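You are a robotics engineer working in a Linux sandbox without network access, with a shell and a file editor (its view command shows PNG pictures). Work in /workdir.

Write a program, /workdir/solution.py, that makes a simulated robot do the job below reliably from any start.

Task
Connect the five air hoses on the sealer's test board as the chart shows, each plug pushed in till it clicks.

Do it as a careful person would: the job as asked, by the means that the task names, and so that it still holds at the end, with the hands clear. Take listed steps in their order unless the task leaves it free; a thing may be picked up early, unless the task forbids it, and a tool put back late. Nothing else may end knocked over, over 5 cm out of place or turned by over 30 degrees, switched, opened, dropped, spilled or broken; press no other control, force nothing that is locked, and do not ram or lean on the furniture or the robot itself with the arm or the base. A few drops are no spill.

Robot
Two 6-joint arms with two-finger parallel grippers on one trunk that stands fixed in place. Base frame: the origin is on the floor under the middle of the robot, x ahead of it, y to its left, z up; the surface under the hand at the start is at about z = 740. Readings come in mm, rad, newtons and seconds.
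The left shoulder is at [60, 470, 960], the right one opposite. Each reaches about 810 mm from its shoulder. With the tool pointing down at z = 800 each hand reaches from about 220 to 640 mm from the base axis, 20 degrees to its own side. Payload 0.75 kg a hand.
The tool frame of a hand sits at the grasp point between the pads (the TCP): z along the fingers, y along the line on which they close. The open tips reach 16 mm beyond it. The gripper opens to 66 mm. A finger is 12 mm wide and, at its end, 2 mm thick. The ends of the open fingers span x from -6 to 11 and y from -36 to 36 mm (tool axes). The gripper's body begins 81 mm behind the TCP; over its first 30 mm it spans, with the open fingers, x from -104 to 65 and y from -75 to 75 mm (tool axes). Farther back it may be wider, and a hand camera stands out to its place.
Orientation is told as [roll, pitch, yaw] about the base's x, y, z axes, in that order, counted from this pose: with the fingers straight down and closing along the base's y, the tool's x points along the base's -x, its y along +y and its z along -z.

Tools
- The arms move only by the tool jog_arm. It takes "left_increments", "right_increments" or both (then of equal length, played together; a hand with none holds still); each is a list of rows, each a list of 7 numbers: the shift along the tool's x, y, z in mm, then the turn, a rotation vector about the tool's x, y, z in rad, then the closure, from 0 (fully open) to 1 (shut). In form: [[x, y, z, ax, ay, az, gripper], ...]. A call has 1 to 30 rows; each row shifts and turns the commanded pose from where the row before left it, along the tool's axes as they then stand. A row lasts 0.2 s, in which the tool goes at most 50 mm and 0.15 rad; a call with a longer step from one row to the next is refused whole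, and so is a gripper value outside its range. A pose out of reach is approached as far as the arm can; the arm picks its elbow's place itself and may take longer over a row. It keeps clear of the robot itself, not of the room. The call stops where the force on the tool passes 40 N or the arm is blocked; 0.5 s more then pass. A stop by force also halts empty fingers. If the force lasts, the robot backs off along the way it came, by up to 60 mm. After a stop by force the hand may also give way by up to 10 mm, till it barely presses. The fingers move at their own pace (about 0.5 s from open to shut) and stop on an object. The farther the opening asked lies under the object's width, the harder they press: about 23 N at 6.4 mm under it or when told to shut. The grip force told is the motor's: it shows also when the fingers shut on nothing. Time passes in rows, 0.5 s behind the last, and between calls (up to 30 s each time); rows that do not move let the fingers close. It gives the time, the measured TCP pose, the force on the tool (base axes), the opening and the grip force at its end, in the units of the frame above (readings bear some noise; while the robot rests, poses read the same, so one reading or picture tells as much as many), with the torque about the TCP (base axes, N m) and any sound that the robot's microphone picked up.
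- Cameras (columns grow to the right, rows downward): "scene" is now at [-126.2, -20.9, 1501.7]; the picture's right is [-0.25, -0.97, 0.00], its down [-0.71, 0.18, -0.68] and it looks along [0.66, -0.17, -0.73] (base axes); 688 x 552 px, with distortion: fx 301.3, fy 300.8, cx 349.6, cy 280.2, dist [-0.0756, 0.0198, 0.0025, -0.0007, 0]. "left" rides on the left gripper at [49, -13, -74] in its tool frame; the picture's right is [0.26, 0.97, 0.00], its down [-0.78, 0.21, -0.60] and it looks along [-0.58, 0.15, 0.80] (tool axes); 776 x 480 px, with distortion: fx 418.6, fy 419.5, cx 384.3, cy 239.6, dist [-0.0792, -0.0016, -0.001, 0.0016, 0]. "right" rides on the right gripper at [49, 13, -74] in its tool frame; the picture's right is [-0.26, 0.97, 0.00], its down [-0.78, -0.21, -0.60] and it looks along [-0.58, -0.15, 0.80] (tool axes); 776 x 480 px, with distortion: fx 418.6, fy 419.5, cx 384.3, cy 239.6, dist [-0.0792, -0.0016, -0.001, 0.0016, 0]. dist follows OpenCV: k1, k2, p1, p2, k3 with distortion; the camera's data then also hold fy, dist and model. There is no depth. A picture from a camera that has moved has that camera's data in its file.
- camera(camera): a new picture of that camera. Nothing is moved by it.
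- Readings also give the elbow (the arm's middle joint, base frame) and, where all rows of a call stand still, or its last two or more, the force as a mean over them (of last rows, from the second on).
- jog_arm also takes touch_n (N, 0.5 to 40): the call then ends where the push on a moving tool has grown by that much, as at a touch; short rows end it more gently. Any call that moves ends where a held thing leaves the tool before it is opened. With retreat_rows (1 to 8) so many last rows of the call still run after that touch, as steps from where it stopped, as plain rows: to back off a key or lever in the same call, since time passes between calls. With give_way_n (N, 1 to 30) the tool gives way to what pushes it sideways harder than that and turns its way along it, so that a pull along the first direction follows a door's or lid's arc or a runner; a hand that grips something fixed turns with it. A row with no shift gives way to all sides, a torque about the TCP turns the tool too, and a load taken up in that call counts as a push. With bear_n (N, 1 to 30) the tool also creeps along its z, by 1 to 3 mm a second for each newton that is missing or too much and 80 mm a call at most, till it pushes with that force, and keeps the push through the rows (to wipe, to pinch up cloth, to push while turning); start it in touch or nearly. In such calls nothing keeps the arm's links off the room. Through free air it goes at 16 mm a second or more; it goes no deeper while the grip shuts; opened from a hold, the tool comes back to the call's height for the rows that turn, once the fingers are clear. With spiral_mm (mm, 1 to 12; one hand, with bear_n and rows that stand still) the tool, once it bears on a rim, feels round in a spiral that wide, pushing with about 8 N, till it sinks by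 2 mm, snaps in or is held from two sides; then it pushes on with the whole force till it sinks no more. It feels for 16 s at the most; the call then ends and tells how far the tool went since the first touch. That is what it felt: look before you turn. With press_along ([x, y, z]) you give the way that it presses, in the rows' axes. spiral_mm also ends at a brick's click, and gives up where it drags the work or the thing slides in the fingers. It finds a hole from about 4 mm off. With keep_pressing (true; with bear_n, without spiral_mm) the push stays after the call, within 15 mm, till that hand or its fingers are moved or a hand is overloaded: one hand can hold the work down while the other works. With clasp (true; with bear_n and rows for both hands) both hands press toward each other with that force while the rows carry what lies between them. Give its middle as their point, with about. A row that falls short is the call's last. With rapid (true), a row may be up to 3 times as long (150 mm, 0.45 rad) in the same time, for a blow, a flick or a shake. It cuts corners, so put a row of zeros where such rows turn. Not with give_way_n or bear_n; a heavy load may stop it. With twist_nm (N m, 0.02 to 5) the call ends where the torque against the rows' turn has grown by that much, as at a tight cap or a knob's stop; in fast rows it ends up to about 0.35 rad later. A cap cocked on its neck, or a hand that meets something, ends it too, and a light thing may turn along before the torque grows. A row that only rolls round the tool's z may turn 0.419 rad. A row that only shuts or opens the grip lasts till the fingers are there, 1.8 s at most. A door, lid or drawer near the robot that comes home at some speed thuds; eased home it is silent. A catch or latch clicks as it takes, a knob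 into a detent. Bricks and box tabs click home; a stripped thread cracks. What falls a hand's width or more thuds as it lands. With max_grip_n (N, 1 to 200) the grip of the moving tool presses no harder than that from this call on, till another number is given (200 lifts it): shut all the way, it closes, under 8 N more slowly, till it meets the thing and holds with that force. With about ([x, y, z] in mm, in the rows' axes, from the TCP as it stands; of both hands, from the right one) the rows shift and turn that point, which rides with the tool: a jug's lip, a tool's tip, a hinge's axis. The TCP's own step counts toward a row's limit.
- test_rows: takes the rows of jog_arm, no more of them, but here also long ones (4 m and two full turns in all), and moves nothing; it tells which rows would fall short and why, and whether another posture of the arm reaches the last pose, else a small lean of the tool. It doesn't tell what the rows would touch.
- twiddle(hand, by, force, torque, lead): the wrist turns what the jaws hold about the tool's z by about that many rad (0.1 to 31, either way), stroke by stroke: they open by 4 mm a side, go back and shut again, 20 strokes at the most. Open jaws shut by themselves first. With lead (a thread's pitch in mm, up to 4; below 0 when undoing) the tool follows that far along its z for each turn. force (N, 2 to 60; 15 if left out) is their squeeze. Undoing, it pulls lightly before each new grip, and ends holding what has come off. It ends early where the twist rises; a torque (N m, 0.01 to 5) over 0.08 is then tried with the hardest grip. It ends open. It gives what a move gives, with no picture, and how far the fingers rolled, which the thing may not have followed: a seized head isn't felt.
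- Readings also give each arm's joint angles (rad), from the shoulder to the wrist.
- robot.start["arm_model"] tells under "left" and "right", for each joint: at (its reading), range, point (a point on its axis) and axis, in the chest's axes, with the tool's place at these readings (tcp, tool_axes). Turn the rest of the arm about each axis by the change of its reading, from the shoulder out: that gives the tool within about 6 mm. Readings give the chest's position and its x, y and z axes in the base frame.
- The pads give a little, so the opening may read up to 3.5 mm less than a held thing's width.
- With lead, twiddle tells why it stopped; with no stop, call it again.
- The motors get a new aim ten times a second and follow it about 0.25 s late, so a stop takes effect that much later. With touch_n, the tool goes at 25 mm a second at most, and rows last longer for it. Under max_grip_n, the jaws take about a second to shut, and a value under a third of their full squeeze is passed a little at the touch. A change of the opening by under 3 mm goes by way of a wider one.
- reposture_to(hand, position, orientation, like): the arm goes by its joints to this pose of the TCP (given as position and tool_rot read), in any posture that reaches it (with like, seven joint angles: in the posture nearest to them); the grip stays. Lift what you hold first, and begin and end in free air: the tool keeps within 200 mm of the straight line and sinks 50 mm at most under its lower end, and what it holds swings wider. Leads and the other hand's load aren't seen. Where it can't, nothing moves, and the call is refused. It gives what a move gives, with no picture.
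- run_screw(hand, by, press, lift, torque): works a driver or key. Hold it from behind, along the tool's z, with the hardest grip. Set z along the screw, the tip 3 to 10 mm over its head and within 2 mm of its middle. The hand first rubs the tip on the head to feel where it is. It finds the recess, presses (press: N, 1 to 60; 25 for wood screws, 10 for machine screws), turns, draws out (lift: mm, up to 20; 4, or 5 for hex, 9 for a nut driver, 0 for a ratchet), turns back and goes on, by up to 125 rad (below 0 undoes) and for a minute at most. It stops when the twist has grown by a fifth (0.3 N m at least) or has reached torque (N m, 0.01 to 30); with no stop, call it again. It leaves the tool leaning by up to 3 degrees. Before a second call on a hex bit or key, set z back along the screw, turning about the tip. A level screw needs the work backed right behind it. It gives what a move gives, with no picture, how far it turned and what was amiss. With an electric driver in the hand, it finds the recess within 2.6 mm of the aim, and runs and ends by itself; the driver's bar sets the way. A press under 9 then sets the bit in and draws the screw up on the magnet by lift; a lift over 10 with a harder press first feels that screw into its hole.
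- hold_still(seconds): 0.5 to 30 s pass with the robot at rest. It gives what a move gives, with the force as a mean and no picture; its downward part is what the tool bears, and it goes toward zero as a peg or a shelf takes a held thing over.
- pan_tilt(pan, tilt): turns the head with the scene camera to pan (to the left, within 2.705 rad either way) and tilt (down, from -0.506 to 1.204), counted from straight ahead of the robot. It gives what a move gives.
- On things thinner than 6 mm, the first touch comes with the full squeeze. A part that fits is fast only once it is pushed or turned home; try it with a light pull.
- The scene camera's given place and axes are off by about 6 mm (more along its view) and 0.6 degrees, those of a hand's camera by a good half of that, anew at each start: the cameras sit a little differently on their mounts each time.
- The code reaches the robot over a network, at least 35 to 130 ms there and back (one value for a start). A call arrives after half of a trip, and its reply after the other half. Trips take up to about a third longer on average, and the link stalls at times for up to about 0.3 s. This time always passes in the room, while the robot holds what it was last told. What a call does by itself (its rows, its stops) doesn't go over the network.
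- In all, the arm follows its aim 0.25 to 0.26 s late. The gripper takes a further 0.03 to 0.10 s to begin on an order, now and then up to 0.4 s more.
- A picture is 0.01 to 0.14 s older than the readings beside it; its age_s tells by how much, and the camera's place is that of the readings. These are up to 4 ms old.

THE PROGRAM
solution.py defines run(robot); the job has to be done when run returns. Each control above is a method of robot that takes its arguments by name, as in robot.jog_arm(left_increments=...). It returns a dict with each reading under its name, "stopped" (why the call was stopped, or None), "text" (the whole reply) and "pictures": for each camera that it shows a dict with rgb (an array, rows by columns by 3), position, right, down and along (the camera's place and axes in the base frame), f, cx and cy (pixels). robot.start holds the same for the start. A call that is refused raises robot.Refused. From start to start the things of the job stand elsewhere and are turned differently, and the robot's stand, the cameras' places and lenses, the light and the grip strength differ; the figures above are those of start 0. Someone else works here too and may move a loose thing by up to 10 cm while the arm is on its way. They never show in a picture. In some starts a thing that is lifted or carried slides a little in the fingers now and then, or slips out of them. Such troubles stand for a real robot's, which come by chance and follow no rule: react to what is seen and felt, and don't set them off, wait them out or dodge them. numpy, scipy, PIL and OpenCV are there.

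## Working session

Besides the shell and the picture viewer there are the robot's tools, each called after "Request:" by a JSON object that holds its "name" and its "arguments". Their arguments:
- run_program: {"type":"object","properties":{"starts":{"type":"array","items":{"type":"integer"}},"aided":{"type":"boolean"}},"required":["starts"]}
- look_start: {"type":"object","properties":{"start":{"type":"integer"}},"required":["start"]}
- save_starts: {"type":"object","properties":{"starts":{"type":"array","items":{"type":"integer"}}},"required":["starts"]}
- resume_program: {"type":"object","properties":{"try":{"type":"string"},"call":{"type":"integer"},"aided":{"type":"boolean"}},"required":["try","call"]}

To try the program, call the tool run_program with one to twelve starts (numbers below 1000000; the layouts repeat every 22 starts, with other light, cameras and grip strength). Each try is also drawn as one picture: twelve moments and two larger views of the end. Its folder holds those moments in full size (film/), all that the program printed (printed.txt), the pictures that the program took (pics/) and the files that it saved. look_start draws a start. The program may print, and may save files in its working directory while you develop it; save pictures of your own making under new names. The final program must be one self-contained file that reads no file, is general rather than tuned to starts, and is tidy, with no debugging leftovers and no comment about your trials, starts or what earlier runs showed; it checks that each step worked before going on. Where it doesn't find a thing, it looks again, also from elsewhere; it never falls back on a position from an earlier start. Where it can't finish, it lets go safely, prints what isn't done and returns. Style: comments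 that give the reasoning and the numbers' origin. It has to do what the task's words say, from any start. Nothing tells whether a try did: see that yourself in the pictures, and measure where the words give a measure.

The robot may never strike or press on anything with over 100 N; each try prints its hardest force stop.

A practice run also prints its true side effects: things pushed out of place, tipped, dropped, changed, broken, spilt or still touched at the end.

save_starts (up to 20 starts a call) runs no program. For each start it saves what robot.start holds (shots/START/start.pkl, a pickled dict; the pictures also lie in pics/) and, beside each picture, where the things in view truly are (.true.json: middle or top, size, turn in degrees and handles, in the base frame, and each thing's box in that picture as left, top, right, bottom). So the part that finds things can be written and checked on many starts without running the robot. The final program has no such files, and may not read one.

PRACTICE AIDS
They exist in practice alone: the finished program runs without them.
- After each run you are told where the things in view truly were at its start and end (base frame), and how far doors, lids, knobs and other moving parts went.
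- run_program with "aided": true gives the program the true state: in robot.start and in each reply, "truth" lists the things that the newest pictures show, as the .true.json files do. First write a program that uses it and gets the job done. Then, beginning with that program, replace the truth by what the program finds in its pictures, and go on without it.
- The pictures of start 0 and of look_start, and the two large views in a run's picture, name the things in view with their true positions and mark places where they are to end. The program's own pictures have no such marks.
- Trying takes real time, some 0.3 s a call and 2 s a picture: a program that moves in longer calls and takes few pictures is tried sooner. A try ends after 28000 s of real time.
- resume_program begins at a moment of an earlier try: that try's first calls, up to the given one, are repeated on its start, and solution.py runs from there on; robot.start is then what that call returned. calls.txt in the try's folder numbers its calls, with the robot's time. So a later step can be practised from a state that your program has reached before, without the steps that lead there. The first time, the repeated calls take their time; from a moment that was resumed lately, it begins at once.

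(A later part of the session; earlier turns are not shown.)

```bash
cd /workdir; python -c "
import cv2,numpy as np,json,pickle,glob
for s in [0,22,1,23,8,30,20,21]:
  t=json.load(open(f'shots/{s}/pics/000_scene.true.json'))['things']
  print(s,' '.join(x['name'][:3]+str([int(v) for v in x['centre']]).replace(' ','') for x in t if 'plug' in x['name']))
names=set()
for f in glob.glob('shots/*/pics/*.true.json'):
  for x in json.load(open(f))['things']: names.add((x['name'],tuple(x.keys())))
for n in names: print(n)
for s in list(range(24))+[30]:
  d=pickle.load(open(f'shots/{s}/start.pkl','rb'))
  ch=[(x['centre'],x['yaw']) for f in glob.glob(f'shots/{s}/pics/*.true.json') for x in json.load(open(f))['things'] if 'chart' in x['name']][:1]
  p=d['pictures']
  print(s,d['left_position'],d['right_position'],d['chest position'],d['arm_model']['left']['point'][1],p['scene']['position'],p['scene']['f'],p['scene']['rgb'].shape,p['left']['f'],p['left']['rgb'].shape,p['left']['dist'][:2],ch)
"
python -c "
import cv2,numpy as np
ims=[cv2.imread(f'/workdir/shots/{s}/pics/000_{c}.png') for s,c in [(8,'left'),(8,'right'),(20,'left'),(21,'right')]]
ims=[cv2.resize(i,(776,480)) for i in ims]
a=[cv2.resize(cv2.imread(f'/workdir/shots/{s}/pics/000_scene.png'),(776,620)) for s in (20,21)]
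cv2.imwrite('/workdir/tmp/a.png',np.vstack([np.hstack(ims[:2]),np.hstack(ims[2:]),np.hstack(a)]))
"
```

```text
0 bla[376,-17,747] bla[386,-313,747] blu[357,256,747] blu[319,-98,747] red[283,-204,747] red[307,-560,747] yel[316,321,747] yel[260,-31,747] gre[339,-232,747] gre[368,-587,747]
22 bla[376,-17,747] bla[386,-313,747] blu[357,256,747] blu[319,-98,747] red[283,-204,747] red[307,-560,747] yel[316,321,747] yel[260,-31,747] gre[339,-232,747] gre[368,-587,747]
1 bla[333,19,747] bla[347,-277,747] blu[323,336,747] blu[292,-19,747] red[303,-219,747] red[310,-575,747] yel[275,337,747] yel[230,-16,747] gre[257,-119,747]
23 bla[333,19,747] bla[347,-277,747] blu[323,336,747] blu[292,-19,747] red[303,-219,747] red[310,-575,747] yel[275,337,747] yel[230,-16,747] gre[257,-119,747]
8 bla[562,51,755] bla[431,-210,747] blu[429,247,747] blu[401,-107,747] red[314,-174,747] red[317,-530,747] yel[358,324,747] yel[347,-32,747] gre[367,-181,747] gre[444,-529,747]
30 bla[562,51,755] bla[431,-210,747] blu[429,247,747] blu[401,-107,747] red[314,-174,747] red[317,-530,747] yel[358,324,747] yel[347,-32,747] gre[367,-181,747] gre[444,-529,747]
20 bla[447,53,747] bla[459,-243,747] blu[503,274,747] blu[399,-62,747] red[347,-184,747] red[345,-540,747] yel[318,233,747] yel[338,-123,747] gre[400,-193,747] gre[503,-532,747]
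21 bla[358,143,747] bla[352,-153,747] blu[313,276,747] blu[281,-49,747] red[234,-143,747] red[226,-498,747] yel[254,347,747] yel[314,0,747] gre[292,-204,747] gre[379,-549,747]
('green air hose', ('name', 'centre', 'corners', 'top_z'))
('red air hose', ('name', 'centre', 'corners', 'top_z', 'box'))
('green hose plug', ('name', 'centre', 'size', 'yaw', 'tilt', 'foot_top_z', 'box'))
('yellow air hose', ('name', 'centre', 'corners', 'top_z', 'box'))
('red air hose', ('name', 'centre', 'corners', 'top_z'))
('blue hose plug', ('name', 'centre', 'size', 'yaw', 'tilt', 'foot_top_z'))
('yellow air hose', ('name', 'centre', 'corners', 'top_z'))
('red hose plug', ('name', 'centre', 'size', 'yaw', 'tilt', 'foot_top_z'))
('yellow hose plug', ('name', 'centre', 'size', 'yaw', 'tilt', 'foot_top_z'))
('black air hose', ('name', 'centre', 'corners', 'top_z', 'box'))
('black hose plug', ('name', 'centre', 'size', 'yaw', 'tilt', 'foot_top_z'))
('air line chart', ('name', 'centre', 'size', 'yaw', 'tilt', 'foot_top_z', 'box'))
('black air hose', ('name', 'centre', 'corners', 'top_z'))
('green hose plug', ('name', 'centre', 'size', 'yaw', 'tilt', 'foot_top_z'))
('blue hose plug', ('name', 'centre', 'size', 'yaw', 'tilt', 'foot_top_z', 'box'))
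('blue air hose', ('name', 'centre', 'corners', 'top_z', 'box'))
('red hose plug', ('name', 'centre', 'size', 'yaw', 'tilt', 'foot_top_z', 'box'))
('yellow hose plug', ('name', 'centre', 'size', 'yaw', 'tilt', 'foot_top_z', 'box'))
('black hose plug', ('name', 'centre', 'size', 'yaw', 'tilt', 'foot_top_z', 'box'))
('green air hose', ('name', 'centre', 'corners', 'top_z', 'box'))
('blue air hose', ('name', 'centre', 'corners', 'top_z'))
0 [287.9, 37.0, 1041.5] [377.7, -289.5, 997.9] [-0.1, -0.0, 960.0] [60.0, 470.0, 0.0] [-126.2  -20.9 1501.7] 301.3 (552, 688, 3) 418.6 (480, 776, 3) [-0.0792 -0.0016] [([760.0, -200.0, 873.0], -91.0)]
1 [351.9, 36.3, 969.8] [375.6, -347.8, 1076.9] [0.2, 0.1, 959.9] [60.0, 470.0, 0.0] [-124.9   -9.7 1500.5] 307.6 (552, 688, 3) 418.6 (480, 776, 3) [-0.0792 -0.0016] [([740.0, -137.0, 873.0], -94.0)]
2 [352.7, 31.8, 969.5] [302.3, -184.9, 1096.1] [-0.2, 0.0, 959.9] [60.0, 470.0, 0.0] [-135.7   -8.4 1486.7] 323.6 (552, 688, 3) 418.6 (480, 776, 3) [-0.0792 -0.0016] []
3 [373.3, 188.6, 1004.5] [334.1, -117.7, 1008.0] [-0.0, 0.1, 960.0] [60.0, 470.0, 0.0] [-1.2380e+02 -8.0000e-01  1.5012e+03] 289.7 (552, 688, 3) 418.6 (480, 776, 3) [-0.0792 -0.0016] [([711.0, 122.0, 873.0], -89.0)]
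4 [281.4, 72.1, 1064.8] [355.2, -220.4, 1027.0] [0.2, 0.1, 960.0] [60.0, 470.0, 0.0] [-132.4  -12.3 1491. ] 390.7 (552, 688, 3) 418.6 (480, 776, 3) [-0.0792 -0.0016] []
5 [342.6, 89.1, 971.4] [463.1, -355.0, 993.4] [0.0, 0.1, 960.1] [60.0, 470.0, 0.0] [-140.3   -7.6 1482.1] 330.1 (552, 688, 3) 418.6 (480, 776, 3) [-0.0792 -0.0016] []
6 [260.2, 128.2, 1074.9] [337.5, -106.0, 1017.0] [0.1, -0.1, 959.9] [60.0, 470.0, 0.0] [-126.2    7.6 1498.2] 317.8 (552, 688, 3) 418.6 (480, 776, 3) [-0.0792 -0.0016] []
7 [350.5, 230.2, 1086.3] [280.0, -73.8, 1061.6] [0.1, -0.2, 960.0] [60.0, 470.0, 0.0] [-127.6    3.9 1495.9] 318.3 (552, 688, 3) 418.6 (480, 776, 3) [-0.0792 -0.0016] []
8 [352.4, 33.0, 970.4] [298.4, -293.4, 1101.2] [0.1, 0.0, 959.8] [60.0, 470.0, 0.0] [-136.6  -19.3 1488. ] 310.6 (552, 688, 3) 418.6 (480, 776, 3) [-0.0792 -0.0016] []
9 [345.1, 79.7, 1021.5] [378.8, -176.4, 999.6] [-0.1, -0.1, 960.0] [60.0, 470.0, 0.0] [-137.9   -4.2 1484.1] 360.3 (552, 688, 3) 418.6 (480, 776, 3) [-0.0792 -0.0016] [([756.0, -128.0, 873.0], -91.0)]
10 [331.6, 126.1, 1041.9] [367.8, -199.4, 1021.5] [-0.0, 0.2, 960.1] [60.0, 470.0, 0.0] [-123.8   -7.7 1501.6] 305.7 (552, 688, 3) 418.6 (480, 776, 3) [-0.0792 -0.0016] []
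11 [289.4, 25.5, 1046.2] [409.0, -430.6, 1060.8] [-0.2, -0.1, 959.9] [60.0, 470.0, 0.0] [-140.5  -15.8 1475. ] 286.6 (552, 688, 3) 418.6 (480, 776, 3) [-0.0792 -0.0016] [([729.0, -227.0, 873.0], -91.0)]
12 [387.6, 155.9, 971.1] [386.8, -216.2, 1012.3] [0.2, 0.3, 960.0] [60.0, 470.0, 0.0] [-127.1  -11.9 1497.6] 297.1 (552, 688, 3) 418.6 (480, 776, 3) [-0.0792 -0.0016] [([762.0, -134.0, 873.0], -92.0)]
13 [349.7, 54.5, 1014.4] [320.5, -269.6, 1080.3] [0.2, -0.1, 960.0] [60.0, 470.0, 0.0] [-140.6   -5.3 1481.7] 309.7 (552, 688, 3) 418.6 (480, 776, 3) [-0.0792 -0.0016] []
14 [347.2, 67.8, 971.1] [348.1, -232.6, 1042.5] [-0.1, 0.1, 960.0] [60.0, 470.0, 0.0] [-132.8  -16.6 1491.5] 341.8 (552, 688, 3) 418.6 (480, 776, 3) [-0.0792 -0.0016] []
15 [345.6, 290.9, 1091.4] [287.1, -38.8, 1053.1] [-0.1, -0.1, 959.9] [60.0, 470.0, 0.0] [-138.3   -6.3 1483.9] 318.4 (552, 688, 3) 418.6 (480, 776, 3) [-0.0792 -0.0016] []
16 [352.3, 33.0, 1003.0] [408.0, -299.4, 1059.3] [-0.0, 0.1, 959.9] [60.0, 470.0, 0.0] [-139.8   -9.8 1482.9] 379.8 (552, 688, 3) 418.6 (480, 776, 3) [-0.0792 -0.0016] [([763.0, -140.0, 873.0], -89.0)]
17 [284.7, 55.9, 1053.9] [361.5, -210.9, 1052.4] [-0.1, 0.1, 960.0] [60.0, 470.0, 0.0] [-133.3  -16.8 1490.9] 362.7 (552, 688, 3) 418.6 (480, 776, 3) [-0.0792 -0.0016] []
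18 [280.7, 72.5, 1056.6] [305.2, -179.8, 1096.6] [-0.0, -0.0, 959.9] [60.0, 470.0, 0.0] [-142.9   -2.2 1479.5] 374.4 (552, 688, 3) 418.6 (480, 776, 3) [-0.0792 -0.0016] []
19 [343.6, 86.5, 1032.5] [266.2, -115.0, 1064.6] [-0.0, -0.1, 959.9] [60.0, 470.0, 0.0] [-134.9   -2.5 1487. ] 393.2 (552, 688, 3) 418.6 (480, 776, 3) [-0.0792 -0.0016] []
20 [351.6, 37.2, 969.8] [351.0, -326.0, 1052.6] [-0.1, 0.1, 959.9] [60.0, 470.0, 0.0] [-124.1   -6.8 1501.2] 298.3 (552, 688, 3) 418.6 (480, 776, 3) [-0.0792 -0.0016] []
21 [351.5, 45.9, 1024.0] [390.3, -311.1, 1017.7] [0.0, 0.1, 960.1] [60.0, 470.0, 0.0] [-137.7   -4.9 1484.4] 354.9 (552, 688, 3) 418.6 (480, 776, 3) [-0.0792 -0.0016] [([722.0, -50.0, 873.0], -92.0)]
22 [353.7, 18.8, 969.7] [309.5, -333.3, 1078.2] [-0.1, 0.0, 960.2] [60.0, 470.0, 0.0] [-129.5  -17.8 1495.9] 383.8 (552, 688, 3) 418.6 (480, 776, 3) [-0.0792 -0.0016] []
23 [343.9, 84.2, 970.6] [434.6, -356.8, 1023.5] [-0.0, 0.0, 960.0] [60.0, 470.0, 0.0] [-138.    -1.7 1483.9] 288.5 (552, 688, 3) 418.6 (480, 776, 3) [-0.0792 -0.0016] [([740.0, -137.0, 873.0], -94.0)]
30 [351.6, 39.5, 970.7] [469.3, -367.0, 1015.5] [0.1, 0.2, 959.8] [60.0, 470.0, 0.0] [-126.7  -14.6 1498.7] 375.7 (552, 688, 3) 418.6 (480, 776, 3) [-0.0792 -0.0016] [([854.0, -245.0, 873.0], -93.0)]
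```

View /workdir/tmp/a.png

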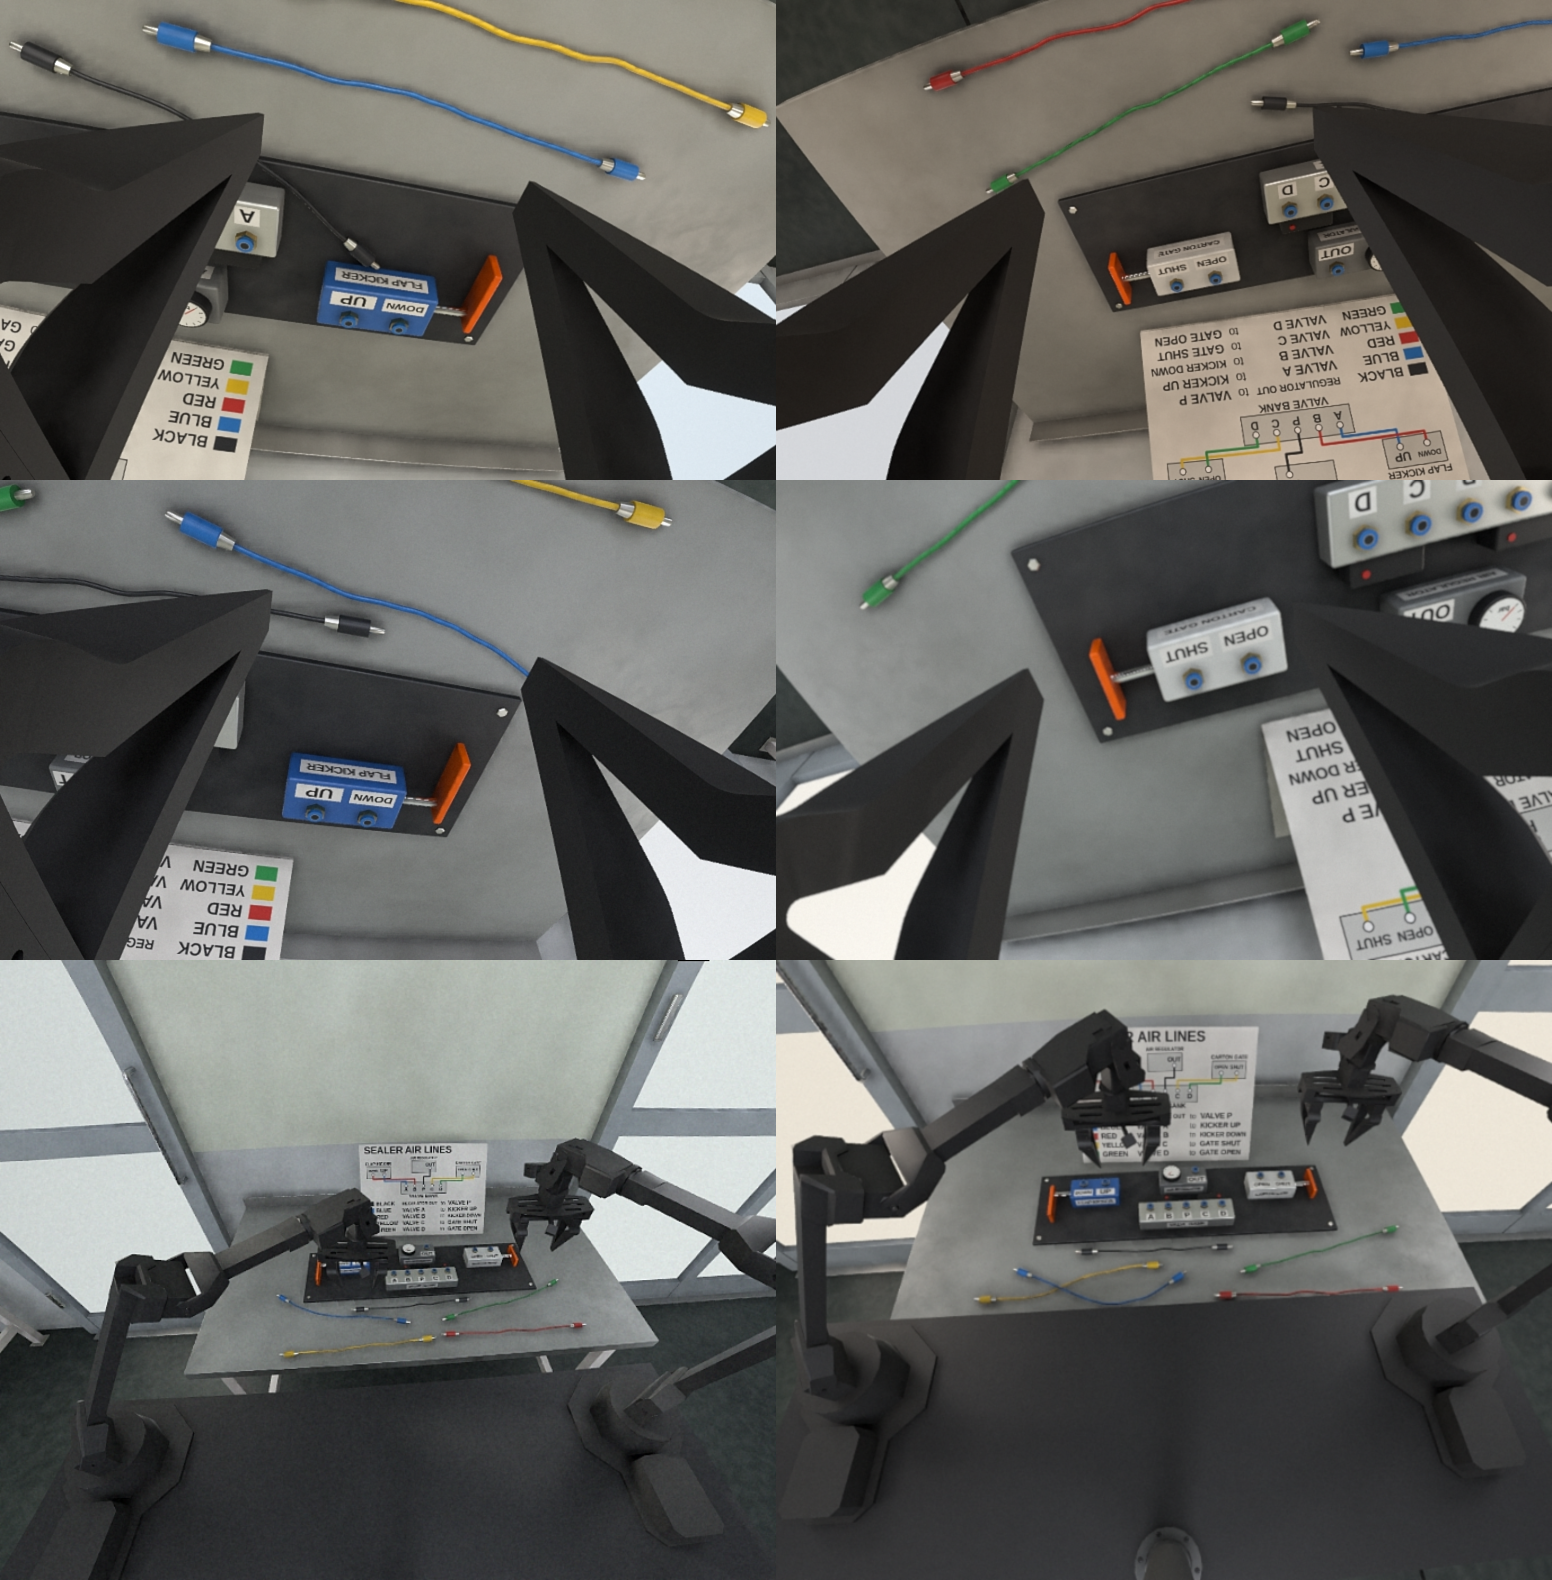

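```bash
mkdir -p /workdir/dev; cd /workdir; cat > dev/kin.py <<'EOF'
import numpy as np, cv2
from scipy.spatial.transform import Rotation as Rot
def rv(v): return cv2.Rodrigues(np.asarray(v,float))[0]
def logr(R): return Rot.from_matrix(R).as_rotvec()
def rx(a): c,s=np.cos(a),np.sin(a); return np.array([[1,0,0],[0,c,-s],[0,s,c]])
def ry(a): c,s=np.cos(a),np.sin(a); return np.array([[c,0,s],[0,1,0],[-s,0,c]])
def rz(a): c,s=np.cos(a),np.sin(a); return np.array([[c,-s,0],[s,c,0],[0,0,1]])
DOWN=np.diag([-1.,1,-1])
def rpy2R(r): return rz(r[2])@ry(r[1])@rx(r[0])@DOWN
def R2rpy(R): return Rot.from_matrix(R@DOWN).as_euler('xyz')
SG={'left':-1,'right':1}
SH={'left':np.array([60,470,960.]),'right':np.array([60,-470,960.])}
T0=np.array([[0,0,1.],[0,1,0],[-1,0,0]])
def fk(h,q,full=False):
    s=SG[h]
    R0=rz(s*q[0]); R1=R0@ry(q[1]); e=SH[h]+R1@[59.5,0,300]
    R2=R1@ry(q[3]-np.pi/2); w=e+R2@[300,0,0]
    R3=R2@rx(s*q[4]); R4=R3@ry(q[5]); R5=R4@rx(s*q[6])
    p=w+R5@[199.8,0,0]
    if full: return p,R5@T0,[SH[h],SH[h],e,w,w,w],[np.array([0,0,s*1.]),R0[:,1],R0[:,1],s*R2[:,0],R3[:,1],s*R4[:,0]]
    return p,R5@T0
def ik(h,p,R):
    s=SG[h]; w=p-199.8*R[:,2]-SH[h]
    a=np.arctan2(w[1],w[0]); r=np.hypot(w[0],w[1]); d=np.hypot(r,w[2])
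    L1=np.hypot(59.5,300);L2=300;off=np.arctan2(59.5,300)
    c=(d*d-L1*L1-L2*L2)/(2*L1*L2)
    if abs(c)>1: return []
    b=np.arccos(c)
    up=np.arctan2(r,w[2])-np.arctan2(L2*np.sin(b),L1+L2*c)
    q1=up-off; q3=b+off
    M=(rz(a)@ry(q1+q3-np.pi/2)).T@R@T0.T
    q5=np.arccos(np.clip(M[0,0],-1,1)); q4=np.arctan2(M[1,0],-M[2,0]); q6=np.arctan2(M[0,1],M[0,2])
    W=lambda x:(x+np.pi)%(2*np.pi)-np.pi
    return [np.array([s*a,q1,0,q3,s*q4,q5,s*q6]),np.array([s*a,q1,0,q3,s*W(q4+np.pi),-q5,s*W(q6+np.pi)])]
def camof(p):
    K=np.array([[p['f'],0,p['cx']],[0,p.get('fy',p['f']),p['cy']],[0,0,1.]])
    R=np.array([p['right'],p['down'],p['along']],float).T
    U,_,V=np.linalg.svd(R)
    return K,np.array(p.get('dist',np.zeros(5)),float),U@V,np.array(p['position'],float)
def proj(cam,X):
    K,d,R,t=cam
    return cv2.projectPoints((np.atleast_2d(X)-t)@R,np.zeros(3),np.zeros(3),K,d)[0][:,0]
def rays(cam,uv):
    K,d,R,t=cam
    n=cv2.undistortPointsIter(np.array(uv,float).reshape(-1,1,2),K,d,None,None,(3,30,1e-6))[:,0]
    return np.c_[n,np.ones(len(n))]@R.T
def onplane(cam,uv,z):
    r=rays(cam,uv); t=cam[3]
    return t+r*((z-t[2])/r[:,2])[:,None]
EOF
cd dev; python -c "
from kin import *
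import pickle,json
np.set_printoptions(precision=3,suppress=True,linewidth=150)
for s in range(4):
  d=pickle.load(open(f'../shots/{s}/start.pkl','rb'))
  for h in ('left','right'):
    m=d['arm_model'][h]
    p,R=fk(h,m['at'])
    print(p-[0,0,960]-m['tcp'],logr(R.T@rpy2R(d[h+'_tool_rot'])), ik(h,p,R)[0]-m['at'])
    c=camof(d['pictures'][h]); Rt=rpy2R(d[h+'_tool_rot'])
    print('   cam',Rt.T@(c[3]-d[h+'_position']),logr(Rt.T@c[2]))
d=pickle.load(open(f'../shots/20/start.pkl','rb'))
c=camof(d['pictures']['scene'])
for z in (800,830,860):print(onplane(c,np.array([[190,1402-960],[570,1368-960]])*688/776,z))
# true boxes against projection
for s in range(12):
  d=pickle.load(open(f'../shots/{s}/start.pkl','rb'))
  for h in ('scene','left','right'):
    c=camof(d['pictures'][h]); e=[]
    for x in json.load(open(f'../shots/{s}/pics/000_{h}.true.json'))['things']:
      if 'plug' in x['name'] and 'box' in x and x['box'][1]>0:
        b=x['box']; e.append(onplane(c,[[(b[0]+b[2])/2,(b[1]+b[3])/2]],x['centre'][2])[0]-x['centre'])
    if e: print(s,h,len(e),np.mean(e,0)[:2].round(0),end=' | ')
  print()
"
```

```text
[-0.053  0.08   0.047] [0. 0. 0.] [ 0. -0.  0.  0.  0. -0.  0.]
   cam [ 47.777 -14.824 -72.65 ] [-0.544 -0.418  1.262]
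[-0.152 -0.009  0.008] [-0.    -0.001  0.   ] [ 0. -0.  0. -0.  0.  0.  0.]
   cam [ 48.874  13.147 -74.838] [-0.447 -0.582  1.759]
[-0.054 -0.003 -0.049] [-0.    -0.001 -0.001] [ 0. -0.  0.  0. -0. -0.  0.]
   cam [ 49.253 -11.286 -72.525] [-0.544 -0.418  1.264]
[-0.154 -0.    -0.079] [ 0.    -0.002  0.001] [ 0. -0.  0.  0. -0. -0.  0.]
   cam [ 48.248  12.472 -74.597] [-0.449 -0.58   1.759]
[-0.151 -0.019 -0.056] [0.001 0.    0.   ] [-0.  0.  0. -0. -0.  0. -0.]
   cam [ 49.719 -14.634 -72.136] [-0.545 -0.417  1.264]
[-0.121 -0.078 -0.046] [-0.001 -0.     0.001] [ 0.  0.  0.  0.  0. -0. -0.]
   cam [ 48.71   12.926 -74.653] [-0.447 -0.582  1.758]
[-0.135  0.068 -0.04 ] [ 0.001 -0.    -0.   ] [ 0.  0.  0. -0.  0.  0. -0.]
   cam [ 47.229 -12.685 -72.668] [-0.545 -0.418  1.266]
[-0.081 -0.067 -0.004] [ 0.    -0.001  0.001] [ 0. -0.  0.  0. -0.  0. -0.]
   cam [ 48.621  12.457 -74.39 ] [-0.448 -0.582  1.761]
[[ 185.026  410.02   800.   ]
 [ 196.905 -439.552  800.   ]]
[[ 171.801  392.186  830.   ]
 [ 183.171 -421.037  830.   ]]
[[ 158.575  374.353  860.   ]
 [ 169.437 -402.523  860.   ]]
0 scene 10 [-1.  4.] | 0 left 3 [-14. -16.] | 0 right 1 [-36.  22.] | 
1 scene 9 [-7. -2.] | 1 left 2 [ 8. -0.] | 1 right 1 [16. -4.] | 
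2 scene 10 [ 3. -6.] | 2 left 3 [-13. -10.] | 2 right 6 [-9. -3.] | 
3 scene 10 [-1. 10.] | 3 left 1 [3. 5.] | 3 right 2 [ 9. -4.] | 
4 scene 10 [8. 5.] | 4 left 7 [-0. 22.] | 4 right 2 [-13.   8.] | 
5 scene 10 [7. 9.] | 5 left 2 [14. 31.] | 
6 scene 10 [ 5. -4.] | 6 left 5 [-17.   3.] | 6 right 1 [-3.  4.] | 
7 scene 10 [  2. -10.] | 7 left 1 [-25. -27.] | 7 right 4 [ 8. 16.] | 
8 scene 10 [4. 5.] | 8 left 5 [-22.   4.] | 8 right 5 [-16.   4.] | 
9 scene 10 [-3. -1.] | 9 left 3 [ 10. -17.] | 9 right 1 [17.  4.] | 
10 scene 10 [ 4. -1.] | 10 left 3 [10. -1.] | 10 right 1 [-5.  9.] | 
11 scene 9 [-3.  7.] | 11 left 3 [ 8. 15.] | 11 right 2 [18. -7.] | 
```

```bash
cd /workdir; cat > dev/exp_common.py <<'EOF'
import pickle,time
np.set_printoptions(precision=3,suppress=True,linewidth=170)
class X:
    def __init__(s,robot):
        s.r=robot; s.last=robot.start; s.log=[]
        s.cmd={h:(np.array(robot.start[h+'_position']),rpy2R(robot.start[h+'_tool_rot'])) for h in SG}
        s.g={h:0. for h in SG}
    def keep(s,tag,o):
        s.log.append((tag,dict(o),{h:(c[0].copy(),c[1].copy()) for h,c in s.cmd.items()},dict(s.last,pictures=None)))
    def pose(s,h): return np.array(s.last[h+'_position']),rpy2R(s.last[h+'_tool_rot'])
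    def move(s,h,p,R,g=None,step=30,rstep=0.12,still=0,say=True,**kw):
        p=np.array(p,float); p0,R0=s.cmd[h]
        if g is not None: s.g[h]=g
        w=logr(R0.T@R); n=int(max(1,np.ceil(np.linalg.norm(p-p0)/step),np.ceil(np.linalg.norm(w)/rstep)))
        rows=[[*((R0@rv(w*i/n)).T@(p-p0)/n),*(w/n),s.g[h]] for i in range(n)]+[[0,0,0,0,0,0,s.g[h]]]*still
        rows=[[float(v) for v in r] for r in rows]
        for i in range(0,len(rows),30):
            o=s.r.jog_arm(**{h+'_increments':rows[i:i+30]},**kw)
        s.last=o; s.cmd[h]=(p,R); s.keep('move',dict(o,pictures=None))
        pm,Rm=s.pose(h)
        if say: print('%.1f'%o['time_s'],h,p,'err',pm-p,np.degrees(logr(Rm@R.T)).round(1),'F',o[h+'_force'],'w',o[h+'_gripper_width'],o[h+'_finger_force'],o['stopped'],list(o['pictures']))
        return o
    def pic(s,c,tag=''):
        o=s.r.camera(camera=c); s.keep('pic '+c+' '+tag,o); return o
    def save(s): pickle.dump(s.log,open('log.pkl','wb'))
def look(az,pitch,roll=0): return rz(np.radians(az))@ry(-np.radians(pitch))@DOWN@rz(np.radians(roll))
EOF
cat > dev/exp1.py <<'EOF'
def run(robot):
    x=X(robot); t0=time.time()
    try:
        o=x.move('left',[330,330,1000],look(0,0)); print(o['text']); print(list(o))
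        x.move('right',[330,-480,1000],look(0,0))
        o=x.pic('scene'); print(o['text'],list(o)); x.pic('left'); x.pic('right')
        for p,az,pi,g in [([420,-380,920],0,-25,0),([450,-250,900],10,-25,0),([450,-170,860],20,-15,0),([520,-380,850],0,-25,0),([520,-200,870],20,0,0),
                        ([450,-170,850],0,20,0),([480,-170,830],30,45,0),([470,-170,850],30,60,0.8),([470,-170,850],30,60,1)]:
            x.move('right',p,look(az,pi),g); x.pic('right')
        x.pic('scene')
        p,R=x.cmd['right']
        for ax in range(3):
            for d in [1]*5+[-1]*8+[3]:
                p=p+np.eye(3)[ax]*d; x.move('right',p,R)
        x.move('right',[400,-150,950],look(0,0),0.8)
        x.move('left',[400,130,1020],look(-90,55)); x.pic('left'); x.pic('scene')
        x.move('right',[400,-150,950],look(90,0),0.8); x.pic('left'); x.pic('scene')
        x.move('right',[330,-480,1000],look(0,0),0)
        for p,az,pi,g in [([400,100,920],-20,-20,0),([480,60,860],-20,-0,0),([450,-40,870],-40,15,0),([520,50,840],-40,45,0)]:
            x.move('left',p,look(az,pi),g); x.pic('left')
    finally:
        x.save(); print('real',time.time()-t0)
EOF
cat dev/kin.py dev/exp_common.py dev/exp1.py > solution.py
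```

```text
(no output)
```

Request:
{"name": "run_program", "arguments": {"starts": [0], "aided": true}}

```text
start 0: the program ran to its end; ended at 76 s after 82 calls; force stops 0; side effects: none; picture: runs/004_start0/film.png
truly, at the start (base frame, mm): black air hose middle [381.0, -165.0, 744.0]; black hose plug middle [376.0, -17.0, 747.0], turned 117.0 degrees; black hose plug middle [386.0, -313.0, 747.0], turned 102.0 degrees; blue air hose middle [338.0, 79.0, 743.0]; blue hose plug middle [357.0, 256.0, 747.0], turned 94.0 degrees; blue hose plug middle [319.0, -98.0, 747.0], turned 117.0 degrees; red air hose middle [295.0, -382.0, 743.0]; red hose plug middle [283.0, -204.0, 747.0], turned 112.0 degrees; red hose plug middle [307.0, -560.0, 747.0], turned 114.0 degrees; yellow air hose middle [288.0, 145.0, 743.0]; yellow hose plug middle [316.0, 321.0, 747.0], turned 105.0 degrees; yellow hose plug middle [260.0, -31.0, 747.0], turned 92.0 degrees; green air hose middle [354.0, -409.0, 743.0]; green hose plug middle [339.0, -232.0, 747.0], turned 109.0 degrees; green hose plug middle [368.0, -587.0, 747.0], turned 112.0 degrees; air line chart middle [760.0, -200.0, 873.0], turned -91.0 degrees
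truly, at the end (base frame, mm): black air hose middle [381.0, -165.0, 744.0]; black hose plug middle [376.0, -17.0, 747.0], turned 117.0 degrees; black hose plug middle [386.0, -313.0, 747.0], turned 102.0 degrees; blue air hose middle [338.0, 79.0, 743.0]; blue hose plug middle [357.0, 256.0, 747.0], turned 94.0 degrees; blue hose plug middle [319.0, -98.0, 747.0], turned 117.0 degrees; red air hose middle [295.0, -382.0, 743.0]; red hose plug middle [283.0, -204.0, 747.0], turned 112.0 degrees; red hose plug middle [307.0, -560.0, 747.0], turned 114.0 degrees; yellow air hose middle [288.0, 145.0, 743.0]; yellow hose plug middle [316.0, 321.0, 747.0], turned 105.0 degrees; yellow hose plug middle [260.0, -31.0, 747.0], turned 92.0 degrees; green air hose middle [354.0, -409.0, 743.0]; green hose plug middle [339.0, -232.0, 747.0], turned 109.0 degrees; green hose plug middle [368.0, -587.0, 747.0], turned 112.0 degrees; air line chart middle [760.0, -200.0, 873.0], turned -91.0 degrees
 18.4 None []
42.5 right [ 470. -170.  850.] err [-0.5 -2.5 -8.3] [-0.8  1.1 -0.1] F [-0.7, -0.1, -4.0] w 0.0 17.9 None []
43.2 right [ 470. -170.  851.] err [-0.4 -2.4 -9.1] [-0.8  1.  -0.2] F [1.5, -0.1, -4.3] w 0.0 17.7 None []
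44.0 right [ 470. -170.  852.] err [ -0.5  -2.3 -10. ] [-0.9  1.1 -0.2] F [0.4, 0.1, -4.8] w 0.0 17.4 None []
44.8 right [ 470. -170.  853.] err [ -0.7  -2.4 -11.3] [-0.9  1.2 -0.1] F [0.9, -0.4, -4.5] w 0.0 18.2 None []
45.6 right [ 470. -170.  854.] err [ -0.8  -2.3 -12.3] [-1.   1.3 -0.2] F [0.7, 0.0, -4.8] w 0.0 17.8 None []
46.4 right [ 470. -170.  855.] err [ -0.4  -2.  -12.1] [-0.9  1.2 -0.1] F [2.8, 1.7, -4.2] w 0.0 18.2 None []
47.2 right [ 470. -170.  854.] err [ -0.4  -2.  -10.8] [-0.9  1.1 -0.2] F [1.0, 0.7, -4.2] w 0.0 18.1 None []
48.0 right [ 470. -170.  853.] err [-0.4 -1.9 -9.7] [-0.9  1.1 -0.2] F [1.8, 0.7, -3.7] w 0.0 18.3 None []
48.8 right [ 470. -170.  852.] err [-0.8 -1.6 -8.4] [-0.9  1.1  0. ] F [2.5, 2.7, -2.3] w 0.0 18.4 None []
49.5 right [ 470. -170.  851.] err [-0.8 -1.3 -7.2] [-0.9  1.1  0.2] F [0.4, 2.0, -1.8] w 0.0 18.6 None []
50.3 right [ 470. -170.  850.] err [-0.6 -1.2 -5.5] [-0.8  0.9  0. ] F [2.1, 0.9, -2.9] w 0.0 18.0 None []
51.1 right [ 470. -170.  849.] err [-0.3 -1.1 -4.1] [-0.7  0.7  0.1] F [1.6, 0.6, -0.1] w 0.0 17.9 None []
51.9 right [ 470. -170.  848.] err [-0.2 -0.8 -2.6] [-0.6  0.6 -0. ] F [0.8, -0.3, -0.8] w 0.0 18.3 None []
52.7 right [ 470. -170.  847.] err [ 0.1 -0.9 -0.7] [-0.4  0.4 -0.1] F [0.9, -0.1, 0.6] w 0.0 18.0 None []
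53.5 right [ 470. -170.  850.] err [ 0.1 -0.8 -3.7] [-0.4  0.4 -0.1] F [0.3, 0.0, -2.9] w 0.0 18.3 None []
56.4 right [ 400. -150.  950.] err [ 0.6 -0.6  2.7] [ 0.1 -0.6  0.5] F [-6.0, -5.0, 0.0] w 12.9 0.0 None []
60.1 left [ 400.  130. 1020.] err [-1.9  3.6  5.4] [-0.4 -0.   0.4] F [-5.1, 2.3, -0.5] w 66.0 0.0 None []
63.6 right [ 400. -150.  950.] err [ 0.6 -0.2  2.7] [ 0.1 -0.2 -0.6] F [-4.4, -3.7, -2.3] w 12.9 0.1 None []
67.2 right [ 330. -480. 1000.] err [ 3.1  1.2 -2.4] [0.5 0.6 0.6] F [5.7, 0.3, 0.0] w 66.0 0.1 None []
70.8 left [400. 100. 920.] err [1.3 1.8 4.6] [-0.6 -0.2 -0.2] F [-8.1, 8.6, -2.4] w 66.0 0.1 None []
72.4 left [480.  60. 860.] err [-1.4  1.8  6.8] [-0.2  0.5  0.5] F [-9.7, 9.7, -0.4] w 66.0 0.1 None []
73.8 left [450. -40. 870.] err [0.5 1.2 6.5] [-0.3  0.4  0.5] F [-7.2, 10.2, -0.2] w 66.0 0.0 None []
75.5 left [520.  50. 840.] err [ -3.2   0.6 -16.7] [1.4 1.9 0.2] F [6.3, -5.1, -3.5] w 66.0 0.1 None []
real 89.74922180175781
```

```bash
cd /workdir/runs/004_start0; ls . pics | head -80 | tr '\n' ' '; head -85 printed.txt | cut -c1-330; head -5 calls.txt | cut -c1-200
```

```text
.: calls.txt film film.png log.pkl pics printed.txt solution.py  pics: 000_left.json 000_left.png 000_right.json 000_right.png 000_scene.json 000_scene.png 003_scene.json 003_scene.png 004_left.json 004_left.png 005_right.json 005_right.png 007_right.json 007_right.png 009_right.json 009_right.png 011_right.json 011_right.png 014_right.json 014_right.png 016_right.json 016_right.png 018_right.json 018_right.png 021_right.json 021_right.png 023_right.json 023_right.png 025_right.json 025_right.png 026_scene.json 026_scene.png 078_left.json 078_left.png 079_scene.json 079_scene.png 081_left.json 081_left.png 082_scene.json 082_scene.png 086_left.json 086_left.png 088_left.json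 088_left.png 090_left.json 090_left.png 092_left.json 092_left.png 2.6 left [ 330.  330. 1000.] err [ 1.6 -2.  -4.5] [-0.2  1.   0.2] F [5.5, -2.7, 2.0] w 66.0 0.1 None []
time_s: 2.6
left_position: [331.6, 328.0, 995.5]
left_tool_rot: [-0.003, 0.017, 0.004]
left_force: [5.5, -2.7, 2.0]
left_moment: [0.11, 0.15, -0.02]
left_gripper_width: 66.0
left_finger_force: 0.1
left_joint angles: [0.475, -0.14, 0.0, 1.946, 0.012, 1.349, 0.475]
left_elbow: [75.2, 462.2, 1265.0]
right_position: [377.7, -289.5, 997.9]
right_tool_rot: [-0.005, 0.007, 0.002]
right_force: [-0.3, -0.4, 1.1]
right_moment: [0.01, 0.07, 0.02]
right_gripper_width: 66.0
right_finger_force: 0.1
right_joint angles: [0.517, 0.045, 0.0, 1.724, 0.0, 1.381, 0.515]
right_elbow: [123.8, -434.0, 1257.1]
left joints allow a turn about the tool's z of: [3.491, -2.443]
chest position: [-0.1, -0.0, 960.0]
chest axes: [[1.0, 0.0, 0.0], [0.0, 1.0, 0.0], [0.0, 0.0, 1.0]]
head pan, tilt: [-0.253, 0.824]
['stopped', 'text', 'time_s', 'left_position', 'left_tool_rot', 'left_force', 'left_moment', 'left_gripper_width', 'left_finger_force', 'left_joint angles', 'left_elbow', 'right_position', 'right_tool_rot', 'right_force', 'right_moment', 'right_gripper_width', 'right_finger_force', 'right_joint angles', 'right_elbow', "left join
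4.6 right [ 330. -480. 1000.] err [ 0.6  1.1 -3.6] [0.4 0.5 0.1] F [4.5, -0.1, 1.4] w 66.0 0.2 None []
taken ['stopped', 'text', 'taken', 'truth', 'pictures']
6.6 right [ 420. -380.  920.] err [-1.2  0.   2.4] [ 0.5 -0.6  0.2] F [-5.7, -1.6, -1.0] w 66.0 0.0 None []
8.3 right [ 450. -250.  900.] err [ 0.6 -2.5  2.9] [ 0.2 -0.3 -0. ] F [-7.5, -3.1, -0.7] w 66.0 0.0 None []
9.6 right [ 450. -170.  860.] err [-0.9 -2.7  5.6] [-0.2  0.2 -0.3] F [-5.6, -4.8, 1.0] w 66.0 0.0 None []
11.8 right [ 520. -380.  850.] err [1.4 3.2 4.7] [ 0.3 -0.4 -0.1] F [-8.8, -2.2, 0.9] w 66.0 0.0 None []
14.0 right [ 520. -200.  870.] err [ -6.4  -4.5 -20.7] [-1.2  2.8 -0.1] F [1.2, 0.7, -3.3] w 66.0 0.0 None []
15.7 right [ 450. -170.  850.] err [  0.1  -3.5 -12.7] [-1.2  1.4 -0.3] F [5.6, 5.3, -1.4] w 66.0 0.1 None []
17.9 right [ 480. -170.  830.] err [ 1.7  2.1 -0.2] [ 0.2  0.  -0.5] F [1.8, 1.9, -1.0] w 66.0 0.2 None []
19.1 right [ 470. -170.  850.] err [  0.7  -0.8 -11. ] [-0.9  1.3 -0.3] F [3.8, 3.0, -4.0] w 13.5 0.0 None []
20.2 right [ 470. -170.  850.] err [ 0.4 -0.5 -9.5] [-0.7  0.7 -0.2] F [3.8, 3.2, -2.7] w 0.0 18.2 None []
21.2 right [ 471. -170.  850.] err [-0.7 -0.3 -9.4] [-0.7  0.7 -0.1] F [1.3, 2.9, -3.8] w 0.0 17.8 None []
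22.0 right [ 472. -170.  850.] err [-1.8 -0.1 -9.3] [-0.7  0.7 -0. ] F [1.3, 1.5, -2.6] w 0.0 18.0 None []
22.8 right [ 473. -170.  850.] err [-2.5 -0.4 -9.1] [-0.7  0.7 -0. ] F [-0.1, 0.6, -2.6] w 0.0 18.1 None []
23.5 right [ 474. -170.  850.] err [-2.2 -0.8 -8.5] [-0.7  0.7  0. ] F [-0.6, -0.6, -2.2] w 0.0 17.9 None []
24.3 right [ 475. -170.  850.] err [-2.7 -1.  -8.8] [-0.8  1.   0.1] F [-2.0, 0.1, -1.6] w 0.0 18.1 None []
25.1 right [ 474. -170.  850.] err [-1.6 -0.9 -8.6] [-0.8  0.9  0.1] F [-2.8, -1.6, -2.4] w 0.0 17.6 None []
25.9 right [ 473. -170.  850.] err [-0.5 -0.8 -8.3] [-0.8  0.9 -0. ] F [-2.0, 0.1, -2.7] w 0.0 17.7 None []
26.7 right [ 472. -170.  850.] err [ 0.6 -0.9 -8.2] [-0.7  0.9 -0.1] F [3.2, 1.8, -3.4] w 0.0 18.1 None []
27.5 right [ 471. -170.  850.] err [ 0.6 -1.6 -9.3] [-0.9  1.1 -0.2] F [4.3, 2.9, -3.1] w 0.0 18.0 None []
28.3 right [ 470. -170.  850.] err [ 0.4 -1.3 -9.9] [-0.9  1.2 -0.1] F [3.8, 1.9, -3.9] w 0.0 18.0 None []
29.1 right [ 469. -170.  850.] err [  0.5  -2.  -10.7] [-0.9  1.3 -0.1] F [3.8, 2.9, -3.2] w 0.0 18.2 None []
29.9 right [ 468. -170.  850.] err [  1.   -2.1 -10.8] [-1.   1.4 -0.1] F [4.3, 2.9, -4.0] w 0.0 18.4 None []
30.6 right [ 467. -170.  850.] err [  1.6  -2.3 -10.9] [-0.9  1.3  0.1] F [4.1, 3.1, -3.8] w 0.0 18.0 None []
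31.4 right [ 470. -170.  850.] err [ -1.6  -1.6 -10.4] [-1.   1.3 -0. ] F [-0.6, 0.2, -3.5] w 0.0 18.0 None []
32.2 right [ 470. -169.  850.] err [ -1.4  -2.5 -10.1] [-1.   1.3 -0. ] F [-1.4, -1.1, -3.9] w 0.0 17.9 None []
33.0 right [ 470. -168.  850.] err [-1.4 -3.4 -9.8] [-0.9  1.2 -0. ] F [0.4, -0.5, -5.0] w 0.0 18.6 None []
33.8 right [ 470. -167.  850.] err [-1.1 -4.1 -9.3] [-0.9  1.2 -0.1] F [-1.0, -1.6, -3.0] w 0.0 18.4 None []
34.6 right [ 470. -166.  850.] err [-1.4 -3.6 -8.4] [-0.8  1.1 -0.2] F [-0.9, -2.0, -2.6] w 0.0 18.0 None []
35.4 right [ 470. -165.  850.] err [-0.8 -2.8 -7.4] [-0.7  1.  -0.1] F [-0.8, -1.0, -1.5] w 0.0 17.7 None []
36.1 right [ 470. -166.  850.] err [-0.7 -1.6 -7.2] [-0.7  0.9 -0.2] F [0.0, 0.4, -2.9] w 0.0 17.8 None []
36.9 right [ 470. -167.  850.] err [-0.6 -0.6 -7. ] [-0.7  0.9 -0.2] F [0.2, 0.8, -2.1] w 0.0 17.9 None []
37.7 right [ 470. -168.  850.] err [-1.1  0.4 -6.7] [-0.8  0.8 -0. ] F [1.1, 1.5, -3.1] w 0.0 17.9 None []
38.5 right [ 470. -169.  850.] err [-0.7  1.1 -6.6] [-0.8  0.8  0.1] F [0.7, 2.0, -3.1] w 0.0 18.4 None []
39.3 right [ 470. -170.  850.] err [ 0.1  1.1 -6.6] [-0.7  0.8  0.2] F [3.4, 3.1, -2.4] w 0.0 17.9 None []
40.1 right [ 470. -171.  850.] err [ 0.   1.9 -6.6] [-0.8  0.8  0.2] F [3.8, 3.2, -2.5] w 0.0 18.0 None []
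40.9 right [ 470. -172.  850.] err [ 0.   1.7 -7.4] [-0.8  0.9  0.2] F [2.8, 3.1, -3.2] w 0.0 17.7 None []
41.7 right [ 470. -173.  850.] err [-0.8  1.3 -8.4] [-0.9  1.   0.2] F [3.0, 4.1, -3.4] w 0.0 18.4 None []
42.5 right [ 470. -170.  850.] err [-0.5 -2.5 -8.3] [-0.8  1.1 -0.1] F [-0.7, -0.1, -4.0] w 0.0 17.9 None []
43.2 right [ 470. -170.  851.] err [-0.4 -2.4 -9.1] [-0.8  1.  -0.2] F [1.5, -0.1, -4.3] w 0.0 17.7 None []
44.0 right [ 470. -170.  852.] err [ -0.5  -2.3 -10. ] [-0.9  1.1 -0.2] F [0.4, 0.1, -4.8] w 0.0 17.4 None []
44.8 right [ 470. -170.  853.] err [ -0.7  -2.4 -11.3] [-0.9  1.2 -0.1] F [0.9, -0.4, -4.5] w 0.0 18.2 None []
45.6 right [ 470. -170.  854.] err [ -0.8  -2.3 -12.3] [-1.   1.3 -0.2] F [0.7, 0.0, -4.8] w 0.0 17.8 None []
46.4 right [ 470. -170.  855.] err [ -0.4  -2.  -12.1] [-0.9  1.2 -0.1] F [2.8, 1.7, -4.2] w 0.0 18.2 None []
47.2 right [ 470. -170.  854.] err [ -0.4  -2.  -10.8] [-0.9  1.1 -0.2] F [1.0, 0.7, -4.2] w 0.0 18.1 None []
48.0 right [ 470. -170.  853.] err [-0.4 -1.9 -9.7] [-0.9  1.1 -0.2] F [1.8, 0.7, -3.7] w 0.0 18.3 None []
48.8 right [ 470. -170.  852.] err [-0.8 -1.6 -8.4] [-0.9  1.1  0. ] F [2.5, 2.7, -2.3] w 0.0 18.4 None []
49.5 right [ 470. -170.  851.] err [-0.8 -1.3 -7.2] [-0.9  1.1  0.2] F [0.4, 2.0, -1.8] w 0.0 18.6 None []
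50.3 right [ 470. -170.  850.] err [-0.6 -1.2 -5.5] [-0.8  0.9  0. ] F [2.1, 0.9, -2.9] w 0.0 18.0 None []
51.1 right [ 470. -170.  849.] err [-0.3 -1.1 -4.1] [-0.7  0.7  0.1] F [1.6, 0.6, -0.1] w 0.0 17.9 None []
51.9 right [ 470. -170.  848.] err [-0.2 -0.8 -2.6] [-0.6  0.6 -0. ] F [0.8, -0.3, -0.8] w 0.0 18.3 None []
52.7 right [ 470. -170.  847.] err [ 0.1 -0.9 -0.7] [-0.4  0.4 -0.1] F [0.9, -0.1, 0.6] w 0.0 18.0 None []
53.5 right [ 470. -170.  850.] err [ 0.1 -0.8 -3.7] [-0.4  0.4 -0.1] F [0.3, 0.0, -2.9] w 0.0 18.3 None []
56.4 right [ 400. -150.  950.] err [ 0.6 -0.6  2.7] [ 0.1 -0.6  0.5] F [-6.0, -5.0, 0.0] w 12.9 0.0 None []
60.1 left [ 400.  130. 1020.] err [-1.9  3.6  5.4] [-0.4 -0.   0.4] F [-5.1, 2.3, -0.5] w 66.0 0.0 None []
63.6 right [ 400. -150.  950.] err [ 0.6 -0.2  2.7] [ 0.1 -0.2 -0.6] F [-4.4, -3.7, -2.3] w 12.9 0.1 None []
67.2 right [ 330. -480. 1000.] err [ 3.1  1.2 -2.4] [0.5 0.6 0.6] F [5.7, 0.3, 0.0] w 66.0 0.1 None []
70.8 left [400. 100. 920.] err [1.3 1.8 4.6] [-0.6 -0.2 -0.2] F [-8.1, 8.6, -2.4] w 66.0 0.1 None []
72.4 left [480.  60. 860.] err [-1.4  1.8  6.8] [-0.2  0.5  0.5] F [-9.7, 9.7, -0.4] w 66.0 0.1 None []
73.8 left [450. -40. 870.] err [0.5 1.2 6.5] [-0.3  0.4  0.5] F [-7.2, 10.2, -0.2] w 66.0 0.0 None []
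75.5 left [520.  50. 840.] err [ -3.2   0.6 -16.7] [1.4 1.9 0.2] F [6.3, -5.1, -3.5] w 66.0 0.1 None []
real 89.74922180175781
1 2.6 s jog_arm
2 4.6 s jog_arm
3 4.7 s camera
4 4.7 s camera
5 4.8 s camera
```

```bash
cd /workdir; cat > dev/mont.py <<'EOF'
#!/usr/bin/env python
import sys,cv2,numpy as np,glob,os
# mont.py out cols scale files...
out,cols,sc=sys.argv[1],int(sys.argv[2]),float(sys.argv[3])
ims=[]
for f in sys.argv[4:]:
    im=cv2.imread(f); h,w=im.shape[:2]
    k=min(776/w,480/h)*sc
    im=cv2.resize(im,None,fx=k,fy=k,interpolation=cv2.INTER_AREA if k<1 else cv2.INTER_CUBIC)
    c=np.zeros((int(480*sc)+1,int(776*sc)+1,3),np.uint8); c[:im.shape[0],:im.shape[1]]=im
    cv2.putText(c,os.path.basename(f)[:-4],(4,c.shape[0]-6),0,0.5,(0,255,255),1); ims.append(c)
while len(ims)%cols: ims.append(ims[0]*0)
cv2.imwrite(out,np.vstack([np.hstack(ims[i:i+cols]) for i in range(0,len(ims),cols)]))
EOF
chmod +x dev/mont.py; cd runs/004_start0/pics; /workdir/dev/mont.py /workdir/tmp/a.png 2 1 009_right.png 011_right.png 016_right.png 021_right.png 023_right.png 078_left.png 081_left.png 082_scene.png
```

```text
(no output)
```

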